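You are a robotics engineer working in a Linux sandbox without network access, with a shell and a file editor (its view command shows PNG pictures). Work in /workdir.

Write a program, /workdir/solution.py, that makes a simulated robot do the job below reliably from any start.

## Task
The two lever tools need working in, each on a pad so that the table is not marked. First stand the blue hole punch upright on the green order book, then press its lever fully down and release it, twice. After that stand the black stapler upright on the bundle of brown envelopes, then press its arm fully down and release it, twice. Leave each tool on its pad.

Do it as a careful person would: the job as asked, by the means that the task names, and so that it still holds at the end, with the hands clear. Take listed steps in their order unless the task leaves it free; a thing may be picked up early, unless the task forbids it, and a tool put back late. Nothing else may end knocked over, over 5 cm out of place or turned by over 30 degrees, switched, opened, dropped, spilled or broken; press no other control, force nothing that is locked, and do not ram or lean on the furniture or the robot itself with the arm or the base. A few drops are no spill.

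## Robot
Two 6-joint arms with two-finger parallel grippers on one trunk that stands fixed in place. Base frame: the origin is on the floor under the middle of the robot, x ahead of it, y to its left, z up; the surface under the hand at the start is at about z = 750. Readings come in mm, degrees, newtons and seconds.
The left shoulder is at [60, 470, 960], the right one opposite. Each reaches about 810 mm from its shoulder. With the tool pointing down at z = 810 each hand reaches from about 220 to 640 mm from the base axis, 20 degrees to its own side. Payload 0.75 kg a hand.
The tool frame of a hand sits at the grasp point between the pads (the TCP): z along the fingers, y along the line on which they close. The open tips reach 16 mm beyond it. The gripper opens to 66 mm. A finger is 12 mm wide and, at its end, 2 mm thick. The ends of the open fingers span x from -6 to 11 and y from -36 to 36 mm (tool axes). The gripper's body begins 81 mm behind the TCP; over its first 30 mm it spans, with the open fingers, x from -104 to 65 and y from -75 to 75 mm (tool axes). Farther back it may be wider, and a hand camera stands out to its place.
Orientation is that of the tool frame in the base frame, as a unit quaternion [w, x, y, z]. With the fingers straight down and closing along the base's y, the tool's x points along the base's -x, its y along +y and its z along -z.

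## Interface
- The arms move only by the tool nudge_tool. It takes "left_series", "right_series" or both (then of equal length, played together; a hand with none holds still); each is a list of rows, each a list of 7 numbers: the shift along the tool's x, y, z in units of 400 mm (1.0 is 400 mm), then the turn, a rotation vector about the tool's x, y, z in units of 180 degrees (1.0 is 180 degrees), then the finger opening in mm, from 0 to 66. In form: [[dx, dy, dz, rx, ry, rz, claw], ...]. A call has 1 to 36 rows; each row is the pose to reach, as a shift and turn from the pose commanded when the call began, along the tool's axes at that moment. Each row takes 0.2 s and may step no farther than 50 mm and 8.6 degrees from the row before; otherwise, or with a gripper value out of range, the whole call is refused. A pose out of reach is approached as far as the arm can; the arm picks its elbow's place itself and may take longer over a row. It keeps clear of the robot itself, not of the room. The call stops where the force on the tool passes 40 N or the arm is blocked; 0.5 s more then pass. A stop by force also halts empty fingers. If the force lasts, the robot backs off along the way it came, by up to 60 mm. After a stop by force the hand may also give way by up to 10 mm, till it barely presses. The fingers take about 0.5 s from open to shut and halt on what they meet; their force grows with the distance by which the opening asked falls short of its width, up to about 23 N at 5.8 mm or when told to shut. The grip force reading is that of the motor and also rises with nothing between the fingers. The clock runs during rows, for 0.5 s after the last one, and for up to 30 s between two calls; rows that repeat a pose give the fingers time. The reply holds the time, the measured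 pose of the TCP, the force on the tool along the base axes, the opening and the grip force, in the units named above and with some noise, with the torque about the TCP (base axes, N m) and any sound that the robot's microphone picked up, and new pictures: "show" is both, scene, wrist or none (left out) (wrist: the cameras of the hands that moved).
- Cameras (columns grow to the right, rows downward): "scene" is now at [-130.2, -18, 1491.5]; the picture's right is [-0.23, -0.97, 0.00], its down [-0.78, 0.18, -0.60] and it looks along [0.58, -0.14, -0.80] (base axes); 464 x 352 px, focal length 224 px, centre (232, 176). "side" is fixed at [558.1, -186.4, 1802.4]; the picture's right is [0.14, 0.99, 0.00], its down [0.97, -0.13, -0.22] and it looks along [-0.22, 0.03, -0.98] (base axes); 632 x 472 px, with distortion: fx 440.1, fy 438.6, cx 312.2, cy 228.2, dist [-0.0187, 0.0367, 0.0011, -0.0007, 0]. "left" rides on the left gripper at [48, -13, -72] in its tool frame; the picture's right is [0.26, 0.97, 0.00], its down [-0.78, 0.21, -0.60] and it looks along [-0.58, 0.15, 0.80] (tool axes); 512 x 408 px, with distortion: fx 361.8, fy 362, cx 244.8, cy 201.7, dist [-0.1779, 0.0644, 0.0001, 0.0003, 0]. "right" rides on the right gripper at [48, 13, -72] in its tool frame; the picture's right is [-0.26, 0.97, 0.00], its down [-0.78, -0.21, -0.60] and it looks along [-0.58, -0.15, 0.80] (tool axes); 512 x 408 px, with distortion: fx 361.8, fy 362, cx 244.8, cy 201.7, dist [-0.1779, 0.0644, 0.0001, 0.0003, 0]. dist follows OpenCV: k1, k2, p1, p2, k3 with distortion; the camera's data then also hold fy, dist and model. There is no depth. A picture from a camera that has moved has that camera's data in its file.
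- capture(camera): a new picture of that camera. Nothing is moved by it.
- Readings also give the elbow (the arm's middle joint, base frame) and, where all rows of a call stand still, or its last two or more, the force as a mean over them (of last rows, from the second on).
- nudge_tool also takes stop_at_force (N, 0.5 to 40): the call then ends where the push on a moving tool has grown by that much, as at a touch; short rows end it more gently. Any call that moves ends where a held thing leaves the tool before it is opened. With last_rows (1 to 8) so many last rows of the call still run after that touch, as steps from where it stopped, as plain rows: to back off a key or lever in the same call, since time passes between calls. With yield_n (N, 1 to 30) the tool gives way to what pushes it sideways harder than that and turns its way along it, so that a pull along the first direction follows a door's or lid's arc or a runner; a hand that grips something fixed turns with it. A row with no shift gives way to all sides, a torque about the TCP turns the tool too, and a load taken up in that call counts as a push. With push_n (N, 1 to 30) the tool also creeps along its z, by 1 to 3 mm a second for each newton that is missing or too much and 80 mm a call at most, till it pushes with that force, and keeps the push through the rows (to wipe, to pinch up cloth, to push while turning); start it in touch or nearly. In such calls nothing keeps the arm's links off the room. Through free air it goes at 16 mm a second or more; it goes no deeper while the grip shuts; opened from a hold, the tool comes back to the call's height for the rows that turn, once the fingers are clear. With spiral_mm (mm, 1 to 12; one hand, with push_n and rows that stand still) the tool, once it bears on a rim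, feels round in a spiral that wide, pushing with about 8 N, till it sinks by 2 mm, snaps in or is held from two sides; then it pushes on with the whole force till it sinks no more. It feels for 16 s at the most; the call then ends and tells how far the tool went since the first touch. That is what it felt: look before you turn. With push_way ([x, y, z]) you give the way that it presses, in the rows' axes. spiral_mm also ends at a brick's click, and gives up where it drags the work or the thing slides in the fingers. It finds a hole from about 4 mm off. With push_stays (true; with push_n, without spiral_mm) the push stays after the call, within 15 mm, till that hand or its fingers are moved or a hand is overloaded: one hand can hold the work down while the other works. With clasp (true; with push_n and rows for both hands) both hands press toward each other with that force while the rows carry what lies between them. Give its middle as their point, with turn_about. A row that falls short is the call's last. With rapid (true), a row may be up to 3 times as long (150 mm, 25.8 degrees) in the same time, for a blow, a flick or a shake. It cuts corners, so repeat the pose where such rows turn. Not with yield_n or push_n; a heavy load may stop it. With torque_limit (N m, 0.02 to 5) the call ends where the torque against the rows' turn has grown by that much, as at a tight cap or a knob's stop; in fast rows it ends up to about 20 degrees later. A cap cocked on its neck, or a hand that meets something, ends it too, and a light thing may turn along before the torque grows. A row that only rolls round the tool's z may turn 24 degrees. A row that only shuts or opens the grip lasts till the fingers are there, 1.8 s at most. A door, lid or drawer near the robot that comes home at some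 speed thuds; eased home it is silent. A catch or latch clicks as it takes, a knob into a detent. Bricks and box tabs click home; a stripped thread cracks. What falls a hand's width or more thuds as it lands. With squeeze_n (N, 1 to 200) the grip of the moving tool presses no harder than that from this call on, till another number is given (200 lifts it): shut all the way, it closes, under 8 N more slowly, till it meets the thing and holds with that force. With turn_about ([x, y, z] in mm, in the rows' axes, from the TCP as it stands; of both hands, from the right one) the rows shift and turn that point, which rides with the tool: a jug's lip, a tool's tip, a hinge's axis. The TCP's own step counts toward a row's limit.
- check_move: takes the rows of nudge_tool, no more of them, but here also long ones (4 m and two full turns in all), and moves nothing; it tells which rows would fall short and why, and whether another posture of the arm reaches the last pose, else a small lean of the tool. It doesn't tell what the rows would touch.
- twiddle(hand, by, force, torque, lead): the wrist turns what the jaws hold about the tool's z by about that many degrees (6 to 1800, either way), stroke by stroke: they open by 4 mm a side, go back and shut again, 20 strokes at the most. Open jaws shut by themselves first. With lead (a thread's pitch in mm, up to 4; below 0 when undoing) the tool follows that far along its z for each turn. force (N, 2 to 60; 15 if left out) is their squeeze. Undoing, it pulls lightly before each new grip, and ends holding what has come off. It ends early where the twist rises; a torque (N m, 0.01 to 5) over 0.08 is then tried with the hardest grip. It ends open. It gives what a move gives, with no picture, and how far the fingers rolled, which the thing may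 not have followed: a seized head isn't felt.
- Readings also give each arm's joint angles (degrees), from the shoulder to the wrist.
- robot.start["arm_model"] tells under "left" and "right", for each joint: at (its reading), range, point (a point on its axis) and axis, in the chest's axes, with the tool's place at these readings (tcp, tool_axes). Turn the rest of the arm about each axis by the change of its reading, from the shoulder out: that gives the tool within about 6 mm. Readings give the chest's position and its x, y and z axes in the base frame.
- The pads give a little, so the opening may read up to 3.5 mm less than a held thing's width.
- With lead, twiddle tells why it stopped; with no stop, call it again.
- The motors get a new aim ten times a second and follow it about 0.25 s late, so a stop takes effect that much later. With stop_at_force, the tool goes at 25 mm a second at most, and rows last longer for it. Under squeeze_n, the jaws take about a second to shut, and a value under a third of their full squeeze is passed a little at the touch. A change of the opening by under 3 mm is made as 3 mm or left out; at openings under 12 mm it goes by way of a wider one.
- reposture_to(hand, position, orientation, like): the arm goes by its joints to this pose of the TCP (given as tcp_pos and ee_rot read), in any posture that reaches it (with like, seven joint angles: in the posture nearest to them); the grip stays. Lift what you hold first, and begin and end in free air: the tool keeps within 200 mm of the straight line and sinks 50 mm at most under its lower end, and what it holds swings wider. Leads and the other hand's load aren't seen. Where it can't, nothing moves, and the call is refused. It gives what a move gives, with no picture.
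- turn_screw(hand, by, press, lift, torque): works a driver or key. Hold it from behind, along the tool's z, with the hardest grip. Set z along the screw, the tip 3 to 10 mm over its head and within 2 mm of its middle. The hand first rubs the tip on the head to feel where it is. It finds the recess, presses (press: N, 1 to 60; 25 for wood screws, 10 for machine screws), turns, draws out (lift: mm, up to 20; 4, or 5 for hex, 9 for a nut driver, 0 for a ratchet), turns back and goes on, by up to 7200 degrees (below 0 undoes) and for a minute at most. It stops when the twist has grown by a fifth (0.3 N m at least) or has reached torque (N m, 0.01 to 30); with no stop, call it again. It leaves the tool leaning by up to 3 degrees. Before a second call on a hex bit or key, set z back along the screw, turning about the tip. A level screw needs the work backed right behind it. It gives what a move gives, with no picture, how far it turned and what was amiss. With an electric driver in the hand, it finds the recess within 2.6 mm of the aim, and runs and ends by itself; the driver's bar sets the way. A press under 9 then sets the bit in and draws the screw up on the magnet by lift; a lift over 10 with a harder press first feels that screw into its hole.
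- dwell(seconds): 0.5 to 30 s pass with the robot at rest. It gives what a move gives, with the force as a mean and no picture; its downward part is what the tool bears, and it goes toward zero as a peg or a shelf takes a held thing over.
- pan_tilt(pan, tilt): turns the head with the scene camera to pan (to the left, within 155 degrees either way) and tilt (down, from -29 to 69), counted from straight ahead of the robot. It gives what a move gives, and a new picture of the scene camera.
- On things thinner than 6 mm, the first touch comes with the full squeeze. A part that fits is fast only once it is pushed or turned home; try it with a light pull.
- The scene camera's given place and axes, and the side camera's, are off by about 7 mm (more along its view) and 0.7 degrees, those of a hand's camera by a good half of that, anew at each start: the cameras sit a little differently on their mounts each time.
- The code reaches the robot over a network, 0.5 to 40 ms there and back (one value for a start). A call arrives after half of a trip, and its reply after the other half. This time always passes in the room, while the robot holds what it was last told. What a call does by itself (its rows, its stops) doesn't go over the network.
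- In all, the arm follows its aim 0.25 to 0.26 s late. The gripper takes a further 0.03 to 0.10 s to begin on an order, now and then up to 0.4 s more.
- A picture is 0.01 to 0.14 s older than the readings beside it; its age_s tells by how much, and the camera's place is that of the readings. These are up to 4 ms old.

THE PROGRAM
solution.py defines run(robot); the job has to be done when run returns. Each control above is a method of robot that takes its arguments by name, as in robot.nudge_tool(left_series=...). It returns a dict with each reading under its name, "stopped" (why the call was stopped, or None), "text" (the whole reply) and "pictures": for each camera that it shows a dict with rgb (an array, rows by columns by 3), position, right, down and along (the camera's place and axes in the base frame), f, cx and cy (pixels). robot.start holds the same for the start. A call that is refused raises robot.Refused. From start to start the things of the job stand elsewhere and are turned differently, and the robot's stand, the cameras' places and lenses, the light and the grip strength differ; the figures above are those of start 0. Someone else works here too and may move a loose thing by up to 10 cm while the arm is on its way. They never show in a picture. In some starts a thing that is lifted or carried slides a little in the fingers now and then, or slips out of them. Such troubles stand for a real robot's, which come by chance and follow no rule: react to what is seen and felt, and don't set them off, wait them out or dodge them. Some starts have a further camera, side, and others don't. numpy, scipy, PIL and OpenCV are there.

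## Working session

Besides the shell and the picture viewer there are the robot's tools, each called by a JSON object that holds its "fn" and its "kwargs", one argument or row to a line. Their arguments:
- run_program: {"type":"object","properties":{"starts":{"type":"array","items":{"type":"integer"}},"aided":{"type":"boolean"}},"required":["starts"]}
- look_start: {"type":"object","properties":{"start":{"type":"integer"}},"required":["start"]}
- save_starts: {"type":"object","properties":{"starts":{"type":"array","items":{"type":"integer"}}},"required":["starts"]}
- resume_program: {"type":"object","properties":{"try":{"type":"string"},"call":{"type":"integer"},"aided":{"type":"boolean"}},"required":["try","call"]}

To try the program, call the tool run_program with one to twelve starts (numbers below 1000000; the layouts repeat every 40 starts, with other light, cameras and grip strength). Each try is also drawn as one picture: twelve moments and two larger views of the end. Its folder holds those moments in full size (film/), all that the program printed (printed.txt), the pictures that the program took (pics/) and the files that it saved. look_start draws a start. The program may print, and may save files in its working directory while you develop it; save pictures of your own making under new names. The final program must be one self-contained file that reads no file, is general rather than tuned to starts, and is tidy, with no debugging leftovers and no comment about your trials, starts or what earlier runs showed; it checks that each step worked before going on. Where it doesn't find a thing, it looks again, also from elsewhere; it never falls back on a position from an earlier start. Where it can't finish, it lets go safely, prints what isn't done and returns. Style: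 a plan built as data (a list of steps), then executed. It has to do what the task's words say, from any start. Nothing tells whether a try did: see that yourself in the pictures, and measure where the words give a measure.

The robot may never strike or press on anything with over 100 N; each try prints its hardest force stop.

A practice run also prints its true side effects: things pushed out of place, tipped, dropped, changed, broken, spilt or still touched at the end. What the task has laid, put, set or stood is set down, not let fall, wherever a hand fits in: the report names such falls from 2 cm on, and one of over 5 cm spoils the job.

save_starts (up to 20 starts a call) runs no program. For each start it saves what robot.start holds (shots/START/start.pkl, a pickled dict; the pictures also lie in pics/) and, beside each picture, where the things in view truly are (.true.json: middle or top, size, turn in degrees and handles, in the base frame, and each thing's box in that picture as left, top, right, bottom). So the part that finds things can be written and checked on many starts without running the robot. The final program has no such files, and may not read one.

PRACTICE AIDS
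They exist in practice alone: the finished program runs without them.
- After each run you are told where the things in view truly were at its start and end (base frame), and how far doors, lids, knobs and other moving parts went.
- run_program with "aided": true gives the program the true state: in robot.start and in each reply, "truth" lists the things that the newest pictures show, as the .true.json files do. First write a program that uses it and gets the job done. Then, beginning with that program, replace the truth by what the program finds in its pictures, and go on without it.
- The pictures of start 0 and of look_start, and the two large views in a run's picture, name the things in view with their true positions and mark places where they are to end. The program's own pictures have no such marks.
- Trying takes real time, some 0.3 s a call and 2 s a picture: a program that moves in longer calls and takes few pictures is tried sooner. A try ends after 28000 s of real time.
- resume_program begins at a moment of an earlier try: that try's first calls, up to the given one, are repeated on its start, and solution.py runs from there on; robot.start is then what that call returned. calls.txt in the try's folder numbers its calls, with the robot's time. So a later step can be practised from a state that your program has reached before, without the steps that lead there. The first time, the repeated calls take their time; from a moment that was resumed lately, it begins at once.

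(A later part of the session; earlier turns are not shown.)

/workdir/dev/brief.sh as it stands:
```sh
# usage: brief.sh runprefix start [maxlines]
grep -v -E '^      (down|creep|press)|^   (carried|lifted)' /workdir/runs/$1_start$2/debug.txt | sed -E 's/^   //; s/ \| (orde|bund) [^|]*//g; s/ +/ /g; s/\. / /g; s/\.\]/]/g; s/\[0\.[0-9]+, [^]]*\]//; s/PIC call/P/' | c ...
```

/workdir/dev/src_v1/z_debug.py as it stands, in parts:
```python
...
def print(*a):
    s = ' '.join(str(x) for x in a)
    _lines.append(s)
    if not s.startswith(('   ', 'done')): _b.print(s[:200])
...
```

```bash
cd /workdir/dev; cat > summ.py <<'E'
import sys,glob,re
for d in sorted(sum([glob.glob(f'/workdir/runs/{a}*') for a in sys.argv[1:]],[]),key=lambda d:(d.split('_')[0],int(d.split('start')[1]))):
    out=[]
    for l in open(d+'/debug.txt'):
        w=l.split(); n=re.findall(r'-?\d+\.?\d*',l)
        if l.startswith('   plan'): plan=f'{w[1][0]}{w[3]}'
        if l.startswith('   close '): out.append('c' if float(w[-2])>.55*min(max(float(w[-1]),.25),.6) else '?')
        if l.startswith('   closed'): out.append(f'G{plan}')
        if l.startswith('   inspect'): out.append(f'[m{n[6]} {float(n[7]):.0f},{float(n[8]):.0f}]')
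        if l.startswith('   pressed'): out.append(f'P{float(w[1]):.0f}/{float(w[2]):.0f}/{float(w[3]):.0f}/{w[5] if len(w)>5 else ""}')
        if l.startswith('setback'): out.append('!!'+l.split('): ',1)[1][:22].strip()+'!!')
        if l.startswith('not done') or l.startswith('CRASH'): out.append('FAILED')
        if l.startswith('done: press') and 'punch a second' in l: out.append('|')
        if l.startswith('cpu'): out.append(l.strip())
    print(d.split('/')[-1].replace('start',''),' '.join(out))
E
python summ.py 012; sh brief.sh 012 17 7 42
```

```text
012_1 c Gr54 [m-8 19,22] c Gr17 [m17 -0,1] P20/-15/20/28 P20/-15/19/27 | ? c Gl40 [m-2 10,2] P15/-15/13/20 P12/-15/13/17 cpu 32
012_2 ? ? Gr17 [m4 21,11] P21/-18/20/27 P20/-18/20/25 | ? ? Gl32 [m-3 14,-12] ? ? Gl32 [m15 -6,6] P13/-11/13/19 P16/-13/12/20 cpu 40
012_3 ? ? Gr17 [m13 9,-5] P19/-19/19/24 P19/-20/19/23 | ? c Gl65 !!can't see the bundle o!! [m27 -8,5] P16/-12/12/23 P15/-12/13/19 cpu 42
012_4 c Gr17 [m19 0,-1] P21/-17/19/30 P21/-17/19/30 | ? c Gl55 [m28 9,6] P11/-14/14/26 P14/-14/14/25 cpu 27
012_5 ? ? Gr17 [m11 7,7] P19/-17/18/27 P19/-17/20/29 | ? ? Gr32 [m26 8,-5] P10/-5/12/14 P14/-7/12/15 cpu 31
012_6 c Gr17 [m20 3,-4] P21/-18/20/32 P20/-18/20/32 | ? ? !!the stapler isn't wher!! c Gl90 ? ? Gl55 [m31 6,0] P15/-12/13/21 P13/-12/13/25 cpu 59
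012_7 c Gr54 [m-3 23,-11] c Gr17 [m20 -3,-9] P18/-16/19/27 P11/-16/19/28 | ? ? ? ? Gl40 [m6 7,0] P13/-10/12/21 P10/-10/14/22 cpu 42
012_8 c Gr54 [m12 29,-3] P12/-18/19/29 P21/-18/19/28 | c c Gl40 [m11 -17,-4] P12/-12/12/14 P16/-12/12/14 cpu 30
012_9 ? ? Gr17 [m-10 36,27] ? ? Gr17 !!stopped in row 4 (righ!! [m-11 -29,-13] ? ? Gr33 [m0 -9,19] !!the hole punch has mov!! [m5 -12,14] P17/-17/18/26 P16/-17/20/27 | c Gl90 c Gr47 [m11 -1,16] P14/-15/13/19 P14/-18/13/26 cpu 68
012_11 ? ? Gr17 [m-6 -9,29] c Gr17 [m9 -2,6] P19/-14/19/24 P19/-14/19/23 | ? c Gl65 [m16 -1,-4] P13/-13/13/24 P9/-15/12/23 cpu 36
012_13 c Gr64 [m14 18,6] P17/-17/18/29 P20/-17/18/29 | c Gl75 [m28 -8,-2] !!the stapler has moved!! [m24 -12,-3] P16/-16/14/24 P12/-14/12/24 cpu 38
012_17 c Gl33 !!stopped in row 7 (left!! c Gl24 [m14 10,-2] !!the hole punch has mov!! [m12 10,-4] P18/-15/18/27 P17/-15/20/29 | c Gl90 [m34 -0,3] P6/-12/12/23 P8/-13/14/25 cpu 55
P 7 ['left'] hole 455,151,769 97 t0| stap 246,387,766 169 t0
look left order book [666 332 151 750] 0.84  0.66
P 10 ['left'] hole 455,151,769 97 t0| stap 246,387,766 169 t0
look left hole punch [458 143 98 750] 0.8  0.86
plan left 156 33 -75 [666 332 151 763] 4.6 [-15 46 87 -64 69 53] [ 4 44 86 -94 51 50] z [13 13 13 13 23 29 29]
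P 17 ['left'] hole 455,151,769 97 t0| stap 246,387,766 169 t0
close 42 [ 4 -5 -1] 0.39 0.54
closed 21.5 [ 1.7 -1.8 2.3]
!! call 29 nudge_tool 51.2 [] stopped in row 7 (left hand): the held thing left the tool; the commanded pose is now the measured one
setback (stand the hole punch on the order book): stopped in row 7 (left hand): the held thing left the tool; the commanded pose is now the measured o
P 33 57.7 ['scene'] hole 478,202,769 117 t0| stap 246,387,766 169 t0
survey hole punch [465 200 116 750] 0.83 1.0
survey stapler [231 384 169 750] 0.68 0.51
survey order book [645 330 151 750] 0.83 0.86
survey bundle of envelopes [387 490 54 750] 0.58 0.91
P 39 ['left'] hole 478,202,769 117 t0| stap 246,387,766 169 t0
look left order book [660 336 152 750] 0.86  0.61
P 43 ['left'] hole 478,202,769 117 t0| stap 246,387,766 169 t0
look left hole punch [471 197 117 750] 0.75  0.93
plan left 131 24 -81 [660 336 242 763] 2.2 [ -7 52 80 118 -85 -127] [-26 39 101 -58 -45 -46] z [13 13 13 19 22 26 29 29 29 29 29]
P 50 ['left'] hole 478,202,769 117 t0| stap 246,387,766 169 t0
close 42 [-1 -1 -0] 0.56 0.62
closed 13.8 [-1.8 -1.5 1.8]
P 64 110.8 ['scene'] hole 660,331,805 -117 t8| stap 246,387,766 169 t0
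pad [-24 -4 0 0] 0.45 0.45 0.33
set [630.1 323.6 842.2] [ 1.8 -2.2 6.1] 8.0 9.0
P 78 ['left'] hole 664,329,782 -117 t0| stap 246,387,766 169 t0
look left hole punch [ 662 353 -116 763] 0.84  1.0
inspect [652 355 152 750] 0.76 0.52 margin 14 off [ 10 -2 -268 13]
done: stand the hole punch on the order book
P 82 ['left'] hole 664,329,782 -117 t0| stap 246,387,766 169 t0
look left hole punch [ 678 323 -115 763] 0.67  0.77
setback (press the hole punch a first time): the hole punch has moved on its pad
P 85 137.5 ['scene'] hole 664,329,782 -117 t0| stap 246,387,766 169 t0
survey hole punch [ 670 336 -111 750] 0.71 1.0
survey stapler [231 384 169 750] 0.69 0.51
```

```bash
cd /workdir/dev; for s in 3 6 13; do echo == $s; n=$(sh brief.sh 012 $s | grep -n setback | head -1 | cut -d: -f1); sh brief.sh 012 $s $((n-7)) $((n+1)); done; echo == 9;  sh brief.sh 012 9 7 48
```

```text
== 3
pad [-8 9 2 0] 0.55 0.55 1.0
P 177 214.2 ['scene'] hole 683,-185,782 -82 t0| stap 555,75,806 156 t5
pad [-7 8 1 0] 0.44 0.44 0.68
set [557.3 68.2 804.1] [ 2.4 -1.6 7.1] 8.3 32.4
P 194 ['left'] hole 683,-185,782 -82 t0| stap 557,74,780 156 t0
look left stapler [557 69 156 764] 0.49  1.0
look left stapler [557 69 156 764] 0.49  1.0
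setback (stand the stapler on the envelopes): can't see the bundle of envelopes under the stapler
P 197 238.4 ['scene'] hole 683,-185,782 -82 t0| stap 557,74,780 156 t0
== 6
look left bundle of envelopes [544 43 148 750] 0.63  0.66
P 145 ['left'] hole 566,-201,782 -117 t0| stap 270,19,766 -85 t0
look left stapler [262 29 -89 750] 0.31  0.72
look left stapler [262 29 -89 750] 0.31  0.72
P 148 ['left'] hole 566,-201,782 -117 t0| stap 270,19,766 -85 t0
look left stapler [272 16 -88 750] 0.37  0.83
look left stapler [272 16 -88 750] 0.37  0.83
setback (stand the stapler on the envelopes): the stapler isn't where it was
P 152 198.7 ['scene'] hole 566,-201,782 -117 t0| stap 270,19,766 -85 t0
== 13
P 150 ['left'] hole 567,-135,782 -86 t0| stap 479,130,780 -159 t0
look left stapler [ 481 167 -163 764] 0.46  0.95
look left stapler [ 481 167 -163 764] 0.46  0.95
inspect [489 170 13 750] 0.36 0.68 margin 28 off [ -8 -2 -176 14]
done: stand the stapler on the envelopes
P 153 ['left'] hole 567,-135,782 -86 t0| stap 479,130,780 -159 t0
look left stapler [ 477 135 -163 764] 0.51  0.82
setback (press the stapler a first time): the stapler has moved on its pad
P 156 192.3 ['scene'] hole 567,-135,782 -86 t0| stap 479,130,780 -159 t0
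== 9
P 9 ['right'] hole 414,-353,769 -165 t0| stap 334,187,766 12 t0
look right order book [ 676 -262 87 750] 0.81  0.78
P 12 ['right'] hole 414,-353,769 -165 t0| stap 334,187,766 12 t0
look right hole punch [ 403 -356 -172 750] 0.85  0.6
plan right 90 17 -90 [ 676 -262 267 763] 0.4 [ 47 50 91 -49 99 60] [ 29 46 94 -132 44 60] z [13 13 22 29 29 29 29]
P 19 ['right'] hole 414,-353,769 -165 t0| stap 334,187,766 12 t0
close 42 [14 7 6] 0.12 0.43
P 26 ['right'] hole 414,-353,769 -165 t0| stap 334,187,766 12 t0
look right order book [ 676 -262 88 750] 0.65  0.61
P 29 ['right'] hole 414,-353,769 -165 t0| stap 334,187,766 12 t0
look right hole punch [ 397 -357 -171 750] 0.78  0.8
plan right 90 17 -90 [ 676 -262 268 763] 0.3 [ 48 49 93 -49 98 61] [ 29 45 95 -133 44 61] z [13 13 22 29 29 29 29]
P 36 ['right'] hole 414,-353,769 -165 t0| stap 334,187,766 12 t0
close 42 [-10 -1 22] 0.09 0.3
closed 9.2 [ 0.5 -1.4 -0.5]
P 49 67.5 ['scene'] hole 501,-263,810 -138 t1| stap 334,187,766 12 t0
pad [38 18 4 0] 0.78 0.78 0.53
P 51 70.7 ['scene'] hole 545,-254,809 -128 t2| stap 334,187,766 12 t0
pad [-1 1 -0 0] 0.69 0.69 0.47
P 53 75.4 ['scene'] hole 720,-213,798 -83 t5| stap 334,187,766 12 t0
pad [72 -8 -8 0] 0.0 0.0 0.29
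set [ 685.2 -247.3 831.5] [ 3.3 -1.9 8.5] 9.2 9.1
P 68 ['right'] hole 724,-214,782 -84 t0| stap 334,187,766 12 t0
look right hole punch [ 740 -231 -89 763] 0.68  1.0
inspect [ 704 -259 88 750] 0.32 0.58 margin -10 off [ 36 27 -177 13]
P 71 ['right'] hole 724,-214,782 -84 t0| stap 334,187,766 12 t0
look right hole punch [ 735 -242 -89 763] 0.75  0.76
plan right 90 17 90 [ 699 -269 268 763] -0.3 [ 26 54 77 -130 33 -127] [ 27 47 90 -135 41 -119] z [29 29]
P 79 ['right'] hole 724,-214,782 -84 t0| stap 334,187,766 12 t0
close 42 [ 6 2 -2] -0.02 0.62
P 84 ['right'] hole 724,-214,782 -84 t0| stap 334,187,766 12 t0
look right hole punch [ 741 -240 -89 763] 0.67  0.78
plan right 90 17 90 [ 705 -268 268 763] -0.3 [ 26 55 74 -128 32 -129] [ 26 48 89 -135 40 -120] z [29 29]
P 91 ['right'] hole 724,-214,782 -84 t0| stap 334,187,766 12 t0
close 42 [ 9 0 -18] -0.0 0.56
closed 8.8 [-1.9 0.7 -4.4]
!! call 102 nudge_tool 134.5 [] stopped in row 4 (right hand): the force on the tool passed its limit at 40 N (the readings are from after the stop); 
setback (stand the hole punch on the order book): stopped in row 4 (right hand): the force on the tool passed its limit at 40 N (the readings are from
set [ 706.2 -241.5 833 ] [ 1.7 -0.1 6.8] 0.8 8.8
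P 109 145.8 ['scene'] hole 651,-253,782 -31 t0| stap 334,187,766 12 t0
survey hole punch [ 699 -266 -32 750] 0.69 1.0
survey stapler [346 191 12 750] 0.57 1.0
```

```bash
cd /workdir; wc -l src/*.py; cat src/build.sh; cat src/a_geo.py src/b_things.py
```

```text
   83 src/a_geo.py
  118 src/b_things.py
  236 src/c_vision.py
  127 src/d_arm.py
  233 src/e_plan.py
  153 src/f_motion.py
  383 src/g_job.py
   46 src/x_exp.py
   34 src/z_debug.py
 1413 total
cd /workdir/src; cat a_geo.py b_things.py c_vision.py d_arm.py e_plan.py f_motion.py g_job.py > ../dev/core.py
cat ../dev/core.py z_debug.py > ../solution.py; python -c "import sys; sys.path.insert(0,'/workdir'); import solution"
"""Stand the hole punch and the stapler on their pads and work each lever twice.

Lengths are in mm and angles in degrees, in the robot's base frame, unless a name says otherwise.
The pose of a thing is the array [x, y, yaw, z of its underside].
"""
import itertools
import math
from collections import Counter
from dataclasses import dataclass
from functools import cached_property

import cv2
import numpy as np
from scipy.spatial.transform import Rotation

TABLE_Z = 750.0
PLATFORM_FRONT, PLATFORM_TOP = 180, 835     # the plate on which the arms stand
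UP = np.array([0.0, 0.0, 1.0])
SIDES = ("left", "right")


class Setback(Exception):
    """A step did not work; the message says what was seen or felt."""


# ---------------------------------------------------------------- geometry

def unit(v):
    return np.asarray(v, float) / np.linalg.norm(v)


def wrap(angle, period=360):
    return (angle + period / 2) % period - period / 2


def from_rotvec(v):
    return Rotation.from_rotvec(v).as_matrix()


def to_rotvec(R):
    return Rotation.from_matrix(R).as_rotvec()


def about(axis, degrees):
    """Rotation matrices about the x (0), y (1) or z (2) axis, for one angle or an array of them."""
    a = np.radians(degrees)
    i, j = (axis + 1) % 3, (axis + 2) % 3
    R = np.zeros(np.shape(a) + (3, 3))
    R[..., axis, axis] = 1
    R[..., i, i] = R[..., j, j] = np.cos(a)
    R[..., j, i] = np.sin(a)
    R[..., i, j] = -np.sin(a)
    return R


def aimed(heading, pitch, roll):
    """Tool orientation whose fingers point along a heading, so many degrees below level."""
    return about(2, heading) @ about(1, 90 + np.asarray(pitch)) @ about(2, roll)


def straight(p0, R0, p1, R1, step, turn_step):
    """Evenly spaced poses after one pose up to another, no farther apart than the steps."""
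    turn = to_rotvec(R1 @ R0.T)
    count = max(1, math.ceil(math.dist(p0, p1) / step), math.ceil(math.degrees(np.linalg.norm(turn)) / turn_step))
    shares = np.arange(1, count + 1)[:, None] / count
    return p0 + shares * (p1 - p0), from_rotvec(shares * turn) @ R0


def origin(pose):
    return np.array([pose[0], pose[1], pose[3]])


def placed(points, pose):
    return np.asarray(points, float) @ about(2, pose[2]).T + origin(pose)


def lattice(xs, ys, zs):
    return np.array(list(itertools.product(xs, ys, zs)), float)


def ramp(value, zero, one):
    return np.clip((value - zero) / (one - zero), 0, 1)


# ---------------------------------------------------------------- the things

def slab(x0, x1, y0, y1, z0, z1, radius, bevel):
    """Corners of a box with rounded uprights and a bevelled top."""
    centres = [(x1 - radius, y1 - radius), (x0 + radius, y1 - radius),
               (x0 + radius, y0 + radius), (x1 - radius, y0 + radius)]
    return np.array([[x + r * math.cos(a), y + r * math.sin(a), z]
                     for r, z in ((radius, z0), (radius, z1 - bevel), (radius - bevel, z1))
                     for k, (x, y) in enumerate(centres)
                     for a in np.radians(90 * k + np.arange(0, 91, 30))])


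def punch_shape():
    ribs = [lattice((-half, half), (y,), (top - thick, top)) for half, y, top, thick in
            ((54, 31, 39, 3), (54, 16, 51, 7), (54, -4, 61.5, 8), (54, -24, 68, 8), (53.5, -44, 73, 8),
             (28, -48, 73, 8))]
    lever = [np.vstack(ribs[k:k + n]) for k, n in ((0, 2), (1, 2), (2, 2), (3, 3))]
    return [slab(-57.5, 57.5, -52.5, 52.5, 1, 15.5, 7, 2), slab(-52.5, 52.5, 0, 45, 15.5, 37, 4, 2)] + lever


def stapler_shape():
    sections = ((-68, 11.5, 45, 53), (-56, 16, 43.5, 57), (-35, 17, 41.5, 58), (0, 17, 37.5, 55.5),
                (35, 17, 34, 49), (66, 17, 30.5, 41), (71.5, 12, 30, 37))
    arm = [[x, sign * y, z] for x, half, low, top in sections for sign in (-1, 1) for y, z in
           ((half - 2, low), (half, low + 3), (half, max(low + 3, top - 6.5)), (0.7 * half, top))]
    return [slab(-75, 75, -19, 19, 1, 7.5, 12, 3), slab(43, 66.5, -15, 15, 7.5, 32, 3, 0), np.array(arm)]


@dataclass(frozen=True, eq=False)
class Thing:
    name: str
    size: tuple             # along its own x, y and z
    parts: list             # convex point sets that make up its outline
    symmetry: int           # the turn after which its outline is the same
    stamp: tuple = ()       # where it bears a red stamp
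    blue_top: tuple = ()    # points that look blue while it stands upright

    def solid(self, pose):
        return placed(np.vstack(self.parts), pose)


def top_face(x, y, z):
    return [lattice((-x / 2, x / 2), (-y / 2, y / 2), (z,))]


BOOK = Thing("order book", (155, 210, 13), top_face(155, 210, 13), 180)
ENVELOPES = Thing("bundle of envelopes", (222, 112, 14), top_face(222, 112, 14), 180, stamp=(82, 32))
PUNCH = Thing("hole punch", (115, 105, 73), punch_shape(), 360,
              blue_top=tuple((x, y, z) for x in (-35, 0, 35) for y, z in ((16, 51), (-4, 61.5), (-24, 68), (-38, 72))))
STAPLER = Thing("stapler", (150, 38, 58), stapler_shape(), 360)
THINGS = (PUNCH, STAPLER, BOOK, ENVELOPES)


@dataclass(frozen=True, eq=False)
class Grip:
    """A pose of the hand on a thing, in the thing's own frame."""
    point: tuple
    heading: float
    pitch: float
    roll: float
    level_pitch: float      # the hand's pitch at which the thing hangs level
    cost: float

    def on(self, pose, pitch=None):
        return placed(self.point, pose), aimed(pose[2] + self.heading, self.pitch if pitch is None else pitch, self.roll)


def punch_grips():
    """The punch is too wide for the jaws, so its lever is pinched: at the front, a corner or a side.

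    Where the hand is steeper than the lever, the punch tilts by as much as it is lifted.
    """
    places = ((0, (0, -32, 68), 14.5), (20, (14, -33, 68), 14.5), (40, (30, -30, 67), 14.5),
              (65, (40, -21, 63.5), 16.5), (90, (40, -17, 62), 18))     # slant, point, slope of the lever
    grips = []
    for (slant, point, slope), sign, roll in itertools.product(places, (1, -1), (90, -90)):
        R = about(0, -slope) @ aimed(90 + sign * slant, 0, roll)
        heading, level = math.degrees(math.atan2(R[1, 2], R[0, 2])), -math.degrees(math.asin(R[2, 2]))
        twist = math.degrees(to_rotvec(aimed(heading, level, 0).T @ R)[2])
        grips += [Grip((sign * point[0], *point[1:]), heading, pitch, twist, level, slant / 50 + (pitch - level) / 25)
                  for pitch in (17, 24, 33, 44, 54, 64) if slant or sign > 0]
    return grips


def stapler_grips():
    """The stapler is taken across its arm, with the hand upright or leaning along it.

    A hand that leans far takes it off its middle, which keeps the hand's camera clear of its end.
    """
    ways = ((0, 0, 2, (90, 75, 65, 55)), (180, 0, 2, (90, 75, 65, 55, 47, 40)), (0, 0, -6, (43, 32)), (180, 0, 8, (32,)),
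            (0, 180, 2, (90, 75, 65, 55, 47, 40)), (180, 180, 2, (90, 75, 65, 55, 47, 40)))     # heading, roll, x, pitches
    return [Grip((x, 0, 43), heading, pitch, roll, pitch, (90 - pitch) / 80 + roll / 900 + abs(x - 2) / 7)
            for heading, roll, x, pitches in ways for pitch in pitches]


@dataclass(frozen=True, eq=False)
class Tool:
    """How a lever tool is held and worked. Points are in the thing's own frame."""
    thing: Thing
    pad: Thing
    weight: float           # in the measure of ARM_WEIGHT
    grips: list
    hover: tuple            # by how much it is carried over other things, and over the bare table
    landing_tilts: tuple    # by how much it may lean as it is set down
    opening: float          # of the fingers before the grip
    held_width: tuple       # least and greatest opening while it is held
    press_point: tuple
    stroke: tuple           # the way that the press point goes
    press_opening: float
    press_force: float      # N; safely more than its spring takes


PUNCH_TOOL = Tool(PUNCH, BOOK, weight=0.93, grips=punch_grips(), hover=(16, 13), landing_tilts=(0, 7, 14), opening=54,
                  held_width=(4, 16), press_point=(0, -32, 70.5), stroke=(0, -7, -18.5), press_opening=0, press_force=18)
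STAPLER_TOOL = Tool(STAPLER, ENVELOPES, weight=0.61, grips=stapler_grips(), hover=(26, 20), landing_tilts=(0,), opening=66,
                    held_width=(26, 42), press_point=(-30, 0, 57.5), stroke=(-4, 0, -14), press_opening=13, press_force=12)
TOOLS = (PUNCH_TOOL, STAPLER_TOOL)
```

```bash
cd /workdir; cat src/c_vision.py
```

```text
# ---------------------------------------------------------------- seeing

def sample(image, uv):
    """The image's values at an array of points."""
    grid = uv.astype(np.float32, copy=False).reshape(-1, uv.shape[-2], 2)
    return cv2.remap(image, grid, None, cv2.INTER_LINEAR).reshape(uv.shape[:-1] + image.shape[2:])


class View:
    """A picture without distortion, with a map for each thing of how much the pixels look like it."""

    def __init__(self, picture, hand=None, opening=66):
        self.eye = np.array(picture["position"], float)
        u, _, vt = np.linalg.svd(np.c_[picture["right"], picture["down"], picture["along"]])
        self.axes = u @ vt
        self.pivot = hand[0] if hand else self.eye
        self.doubt = np.repeat([5.0, 0.045] if hand else [4.0, 0.007], 3)    # of its place: mm, radians
        self.undistort(picture, *((1, 24) if hand else (2, 0)))
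        if hand:
            for sign in (-1, 1):
                finger = np.vstack([lattice((-11, 11), sign * (opening / 2 + np.array([-5, 7])), (21,)),
                                    lattice((-22, 22), sign * (opening / 2 + np.array([-6, 42])), (-35,))])
                self.hide(hand[0] + finger @ hand[1].T)
        self.classify(close_up=hand is not None)
        if self.eye[2] > PLATFORM_TOP:
            pixels = np.dstack(np.indices(self.clear.shape)[::-1])
            self.clear[self.ground(pixels, PLATFORM_TOP)[..., 0] < PLATFORM_FRONT + 8] = 0

    def undistort(self, picture, zoom, border):
        rgb = picture["rgb"]
        rows, columns = rgb.shape[:2]
        self.f = picture["f"] * zoom
        self.centre = np.array([picture["cx"], picture["cy"]]) * zoom + border
        lens = np.array([[picture["f"], 0, picture["cx"]],
                         [0, picture.get("fy", picture["f"]), picture["cy"]], [0, 0, 1.0]])
        ideal = np.array([[self.f, 0, self.centre[0]], [0, self.f, self.centre[1]], [0, 0, 1]])
        u, v = cv2.initUndistortRectifyMap(lens, np.array(picture.get("dist", np.zeros(5)), float), None, ideal,
                                           (columns * zoom + 2 * border, rows * zoom + 2 * border), cv2.CV_32F)
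        self.rgb = cv2.remap(cv2.GaussianBlur(rgb.astype(np.float32), (0, 0), 0.6), u, v, cv2.INTER_LINEAR,
                             borderMode=cv2.BORDER_REPLICATE)
        self.clear = ((u > 1) & (u < columns - 2) & (v > 1) & (v < rows - 2)).astype(np.uint8)

    def classify(self, close_up):
        """Colours are judged against the table's wood and the greys in view, which takes out exposure and cast."""
        r, g, b = np.moveaxis(self.rgb + 8, 2, 0)
        warm, light = np.log(r / b), np.log(r + g + b)
        wood = (warm > 0.35) & (r > g) & (g > b) & (r > 70)
        if wood.sum() < 500:
            wood = self.clear > 0
        wood_warm = float(np.median(warm[wood]))
        greys = warm[(np.abs(warm - wood_warm + 0.8) < 0.35) & (g < 1.2 * r)]
        cast = float(np.clip(np.median(greys) if len(greys) else 0, wood_warm - 0.92, wood_warm - 0.62))
        r, b, warm = r * math.exp(-cast / 2), b * math.exp(cast / 2), warm - cast
        yellow = np.maximum(r, g) - b
        yellow /= max(float(np.median(yellow[wood])), 20)
        light -= float(np.median(light[wood]))
        green = ramp(np.log(g / r), 0.03, 0.17) * ramp(np.log(g / b), 0.05, 0.19) * ramp(np.log(g / b), 1.25, 0.95)
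        if close_up:
            glare = cv2.morphologyEx(ramp(light, -0.3, 0.0), cv2.MORPH_OPEN, np.ones((15, 15), np.uint8))
            dull = ramp(yellow, 0.55, 0.15) + np.minimum(ramp(warm, 0.5, 0.15), ramp(yellow, 0.7, 0.4))
            dark = 0.5 * dull * (1 - glare) * (1 - green)
        else:
            dark = ramp(yellow, 0.8, 0.35) * ramp(light, 0.05, -0.3) * (1 - green)
        self.backdrop = np.maximum(ramp(warm, 0.12, 0.3), green)
        self.wood = ramp(warm, 0.2, 0.35) * ramp(light, -1.0, -0.7) * (1 - green)
        self.blue = ramp(warm, 0.02, -0.15)
        self.red = ramp(np.log(r * b / g ** 2) - float(np.median(np.log(r * b / g ** 2)[wood])), 0.2, 0.45)
        self.evidence = {
            BOOK: green,
            ENVELOPES: ramp(warm, 0.82, 0.5) * ramp(warm, 0.15, 0.3) * ramp(light, -0.9, -0.5) * (1 - green),
            PUNCH: np.maximum(dark, ramp(warm, 0.05, -0.1) * (1 - green)),
            STAPLER: dark * ramp(warm, -0.45, -0.25)}

    def hide(self, points, error=None):
        hull = cv2.convexHull(np.clip(self.project(points, error), -5e3, 5e3).astype(np.int32))
        cv2.fillConvexPoly(self.clear, hull, 0)

    def project(self, points, error=None):
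        """Pixels of points; error is the shift and turn by which the camera is off its reported place."""
        if error is not None:
            points = (points - self.pivot - error[:3]) @ from_rotvec(error[3:]) + self.pivot
        seen = (points - self.eye) @ self.axes
        return seen[..., :2] / np.maximum(seen[..., 2:], 5) * self.f + self.centre

    def ground(self, uv, z, error=np.zeros(6)):
        """Where the rays through pixels meet the level z; far ahead for those that don't."""
        turn = from_rotvec(error[3:])
        eye = turn @ (self.eye - self.pivot) + self.pivot + error[:3]
        rays = np.insert((uv - self.centre) / self.f, 2, 1, axis=-1) @ (turn @ self.axes).T
        return np.where(rays[..., 2:] < -0.01, eye + rays * (z - eye[2]) / np.minimum(rays[..., 2:], -0.01), 1e5)

    def hide_thing(self, thing, sighting):
        points = thing.solid(sighting.pose)
        self.hide(points + 0.08 * (points - points.mean(0)), sighting.error)


def outline(view, thing, pose, error=None, gap=4):
    """Points of the thing that lie on its outline in the view, and the outward normals there."""
    hulls = []
    for part in thing.parts:
        uv = view.project(placed(part, pose), error)
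        order = cv2.convexHull(uv.astype(np.float32), returnPoints=False)[:, 0]
        edge = np.roll(uv[order], -1, 0) - uv[order]
        length = np.linalg.norm(edge, axis=1) + 1e-9
        hulls.append((part[order], uv[order], length, np.c_[edge[:, 1], -edge[:, 0]] / length[:, None]))
    points, normals = [], []
    for k, (corners, uv, length, normal) in enumerate(hulls):
        way = np.r_[0, np.cumsum(length)]
        at = np.arange(gap / 2, way[-1], max(gap, way[-1] / 400))
        i = np.searchsorted(way, at) - 1
        j = (i + 1) % len(corners)
        share = ((at - way[i]) / length[i])[:, None]
        outside = uv[i] * (1 - share) + uv[j] * share + 2.5 * normal[i]
        free = np.ones(len(at), bool)
        for _, other, _, other_normal in hulls[:k] + hulls[k + 1:]:
            free &= (outside @ other_normal.T - (other * other_normal).sum(1)).max(1) > 0
        points.append((corners[i] * (1 - share) + corners[j] * share)[free])
        normals.append(normal[i][free])
    return np.vstack(points), np.vstack(normals)


def find_edges(view, thing, uv, normals, reach, band=4):
    """For each outline point: how far out the thing's edge lies, how distinct it is, and whether it is in view."""
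    steps = np.arange(-reach - band, reach + band + 1)
    lines = uv[:, None] + normals[:, None] * steps[None, :, None]
    n = 2 * reach + 1
    total = np.c_[np.zeros(len(uv)), np.cumsum(sample(view.evidence[thing], lines), 1)]
    drop = (total[:, band:band + n] - total[:, :n] - total[:, 2 * band + 1:] + total[:, band + 1:band + 1 + n]) / band
    colour = sample(view.rgb, lines)
    sharp = (np.linalg.norm(colour[:, band + 1:band + 1 + n] - colour[:, band - 1:band - 1 + n], axis=2)
             / (colour[:, band:band + n].sum(2) / 6 + 60))
    sharp /= sharp.max(1, keepdims=True) + 0.1
    clear = sample(view.clear, lines)[:, band:band + n] > 0
    score = np.maximum(drop, 0) * (0.15 + sharp) * np.exp(-0.5 * (steps[band:band + n] / (0.8 * reach)) ** 2) * clear
    row, best = np.arange(len(uv)), np.clip(score.argmax(1), 1, n - 2)
    before, peak, after = (score[row, best + k] for k in (-1, 0, 1))
    offset = best - reach + np.clip(0.5 * (before - after) / np.minimum(before - 2 * peak + after, -1e-6), -1, 1)
    seen = clear[:, reach]
    return offset, np.clip(drop[row, best], 0, 1) * (seen & clear[row, best - 1] & clear[row, best + 1]), seen


@dataclass
class Sighting:
    pose: np.ndarray
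    match: float            # how well the outline lies on distinct edges, 0 to 1
    seen: float             # the share of the outline that is in view
    error: np.ndarray       # of the camera's place

    @property
    def as_read(self):
        """The pose in terms of the readings of the hand that saw it."""
        return self.pose - np.r_[self.error[:2], 0, 0]


def fit(view, thing, pose):
    """Pull the thing's outline onto the edges in the view, correcting the camera's place along with it."""
    z, prior = pose[3], np.r_[pose[:3], np.zeros(6)]
    stiffness = 1 / np.r_[200, 200, 60, view.doubt] ** 2
    state = prior.copy()
    for reach in (16, 12, 8, 6, 4, 4):
        points, normals = outline(view, thing, np.r_[state[:3], z], state[3:])

        def pixels(s):
            return view.project(placed(points, np.r_[s[:3], z]), s[3:])

        uv = pixels(state)
        offset, weight, seen = find_edges(view, thing, uv, normals, reach)
        slope = np.stack([((pixels(state + nudge) - uv) * normals).sum(1) / nudge.sum()
                          for nudge in np.diag([0.1] * 6 + [1e-3] * 3)], 1)
        scale, miss = reach / 4, offset
        for leniency in (3, 1, 1, 1, 1):
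            w = weight / (1 + (miss / (scale * leniency)) ** 2) / (2 * scale) ** 2
            change = np.linalg.solve(slope.T @ (slope * w[:, None]) + np.diag(stiffness),
                                     slope.T @ (w * offset) - stiffness * (state - prior))
            miss = offset - slope @ change
        state = state + change
    pose, error = np.r_[state[:2], wrap(state[2]), z], state[3:]
    if len(thing.parts) > 1:
        weight = weight * sample(view.backdrop, pixels(state) + 7 * normals)
    match = (weight * np.exp(-0.5 * (miss / 2) ** 2)).sum() / max(seen.sum(), 0.6 * len(seen))
    match *= surface_match(view, thing, pose, error)
    return Sighting(pose, match - 0.005 * ((error / view.doubt) ** 2).sum(), seen.mean(), error)


def surface_match(view, thing, pose, error):
    """Whether what lies inside the outline looks like the thing, 0 to 1."""
    def values(image, points):
        return sample(image, view.project(placed(points, pose), error))

    body = np.vstack([part.mean(0) + share * (part - part.mean(0)) for part in thing.parts for share in (0.3, 0.55, 0.8)])
    clear = values(view.clear, body)
    match = min(1, (values(view.evidence[thing], body) * clear).sum() / max(clear.sum(), 1) / 0.7)
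    if thing.blue_top:
        clear = values(view.clear, thing.blue_top) > 0
        match *= np.median(values(view.blue, thing.blue_top)[clear]) if clear.sum() > 2 else 0.7
    if thing.stamp:
        patch = lattice((-10, 0, 10), (-10, 0, 10), thing.size[2:])
        corners = np.vstack([patch + sign * np.r_[thing.stamp, 0] for sign in (1, -1)])
        match *= 0.5 + 0.5 * max(values(view.red, corners).max(), 0.6 * (1 - values(view.clear, corners).min()))
    return match


def scan(view, thing, centre, radius, yaws):
    """For each yaw, the pose near the centre at which the outline has the most contrast, with that contrast."""
    scale = view.f / max(np.linalg.norm(centre - view.eye), 100)
    blurred = cv2.GaussianBlur(np.where(view.clear > 0, view.evidence[thing] - 0.5, 0).astype(np.float32),
                               (0, 0), 3 * scale)
    span = np.arange(-radius, radius + 1, 8)
    shifts = lattice(span, span, (0,))
    found = []
    for yaw in yaws:
        pose = np.array([centre[0], centre[1], yaw, centre[2]])
        points, normals = outline(view, thing, pose, gap=12 * scale)
        uv = view.project(placed(points, pose) + shifts[:, None])
        contrast = (sample(blurred, uv - 6 * scale * normals) - sample(blurred, uv + 6 * scale * normals)).mean(1)
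        pose[:2] += shifts[contrast.argmax(), :2]
        found.append((contrast.max(), pose))
    return found


def search(view, thing, centres, radius, yaws=None, tries=6):
    """Sightings of the thing around the given places, the best first."""
    if yaws is None:
        yaws = np.arange(0, thing.symmetry, 12)
    found = [hit for centre in centres for hit in scan(view, thing, centre, radius, yaws)]
    starts = []
    for _, pose in sorted(found, key=lambda hit: -hit[0]):
        if len(starts) < tries and all(math.dist(pose[:2], other[:2]) > 40
                                       or abs(wrap(pose[2] - other[2], thing.symmetry)) > 30 for other in starts):
            starts.append(pose)
    sightings = [fit(view, thing, pose) for pose in starts]
    if thing.symmetry == 360:
        sightings.append(fit(view, thing, max(sightings, key=lambda sighting: sighting.match).pose + [0, 0, 180, 0]))
    return sorted(sightings, key=lambda sighting: -sighting.match)
```

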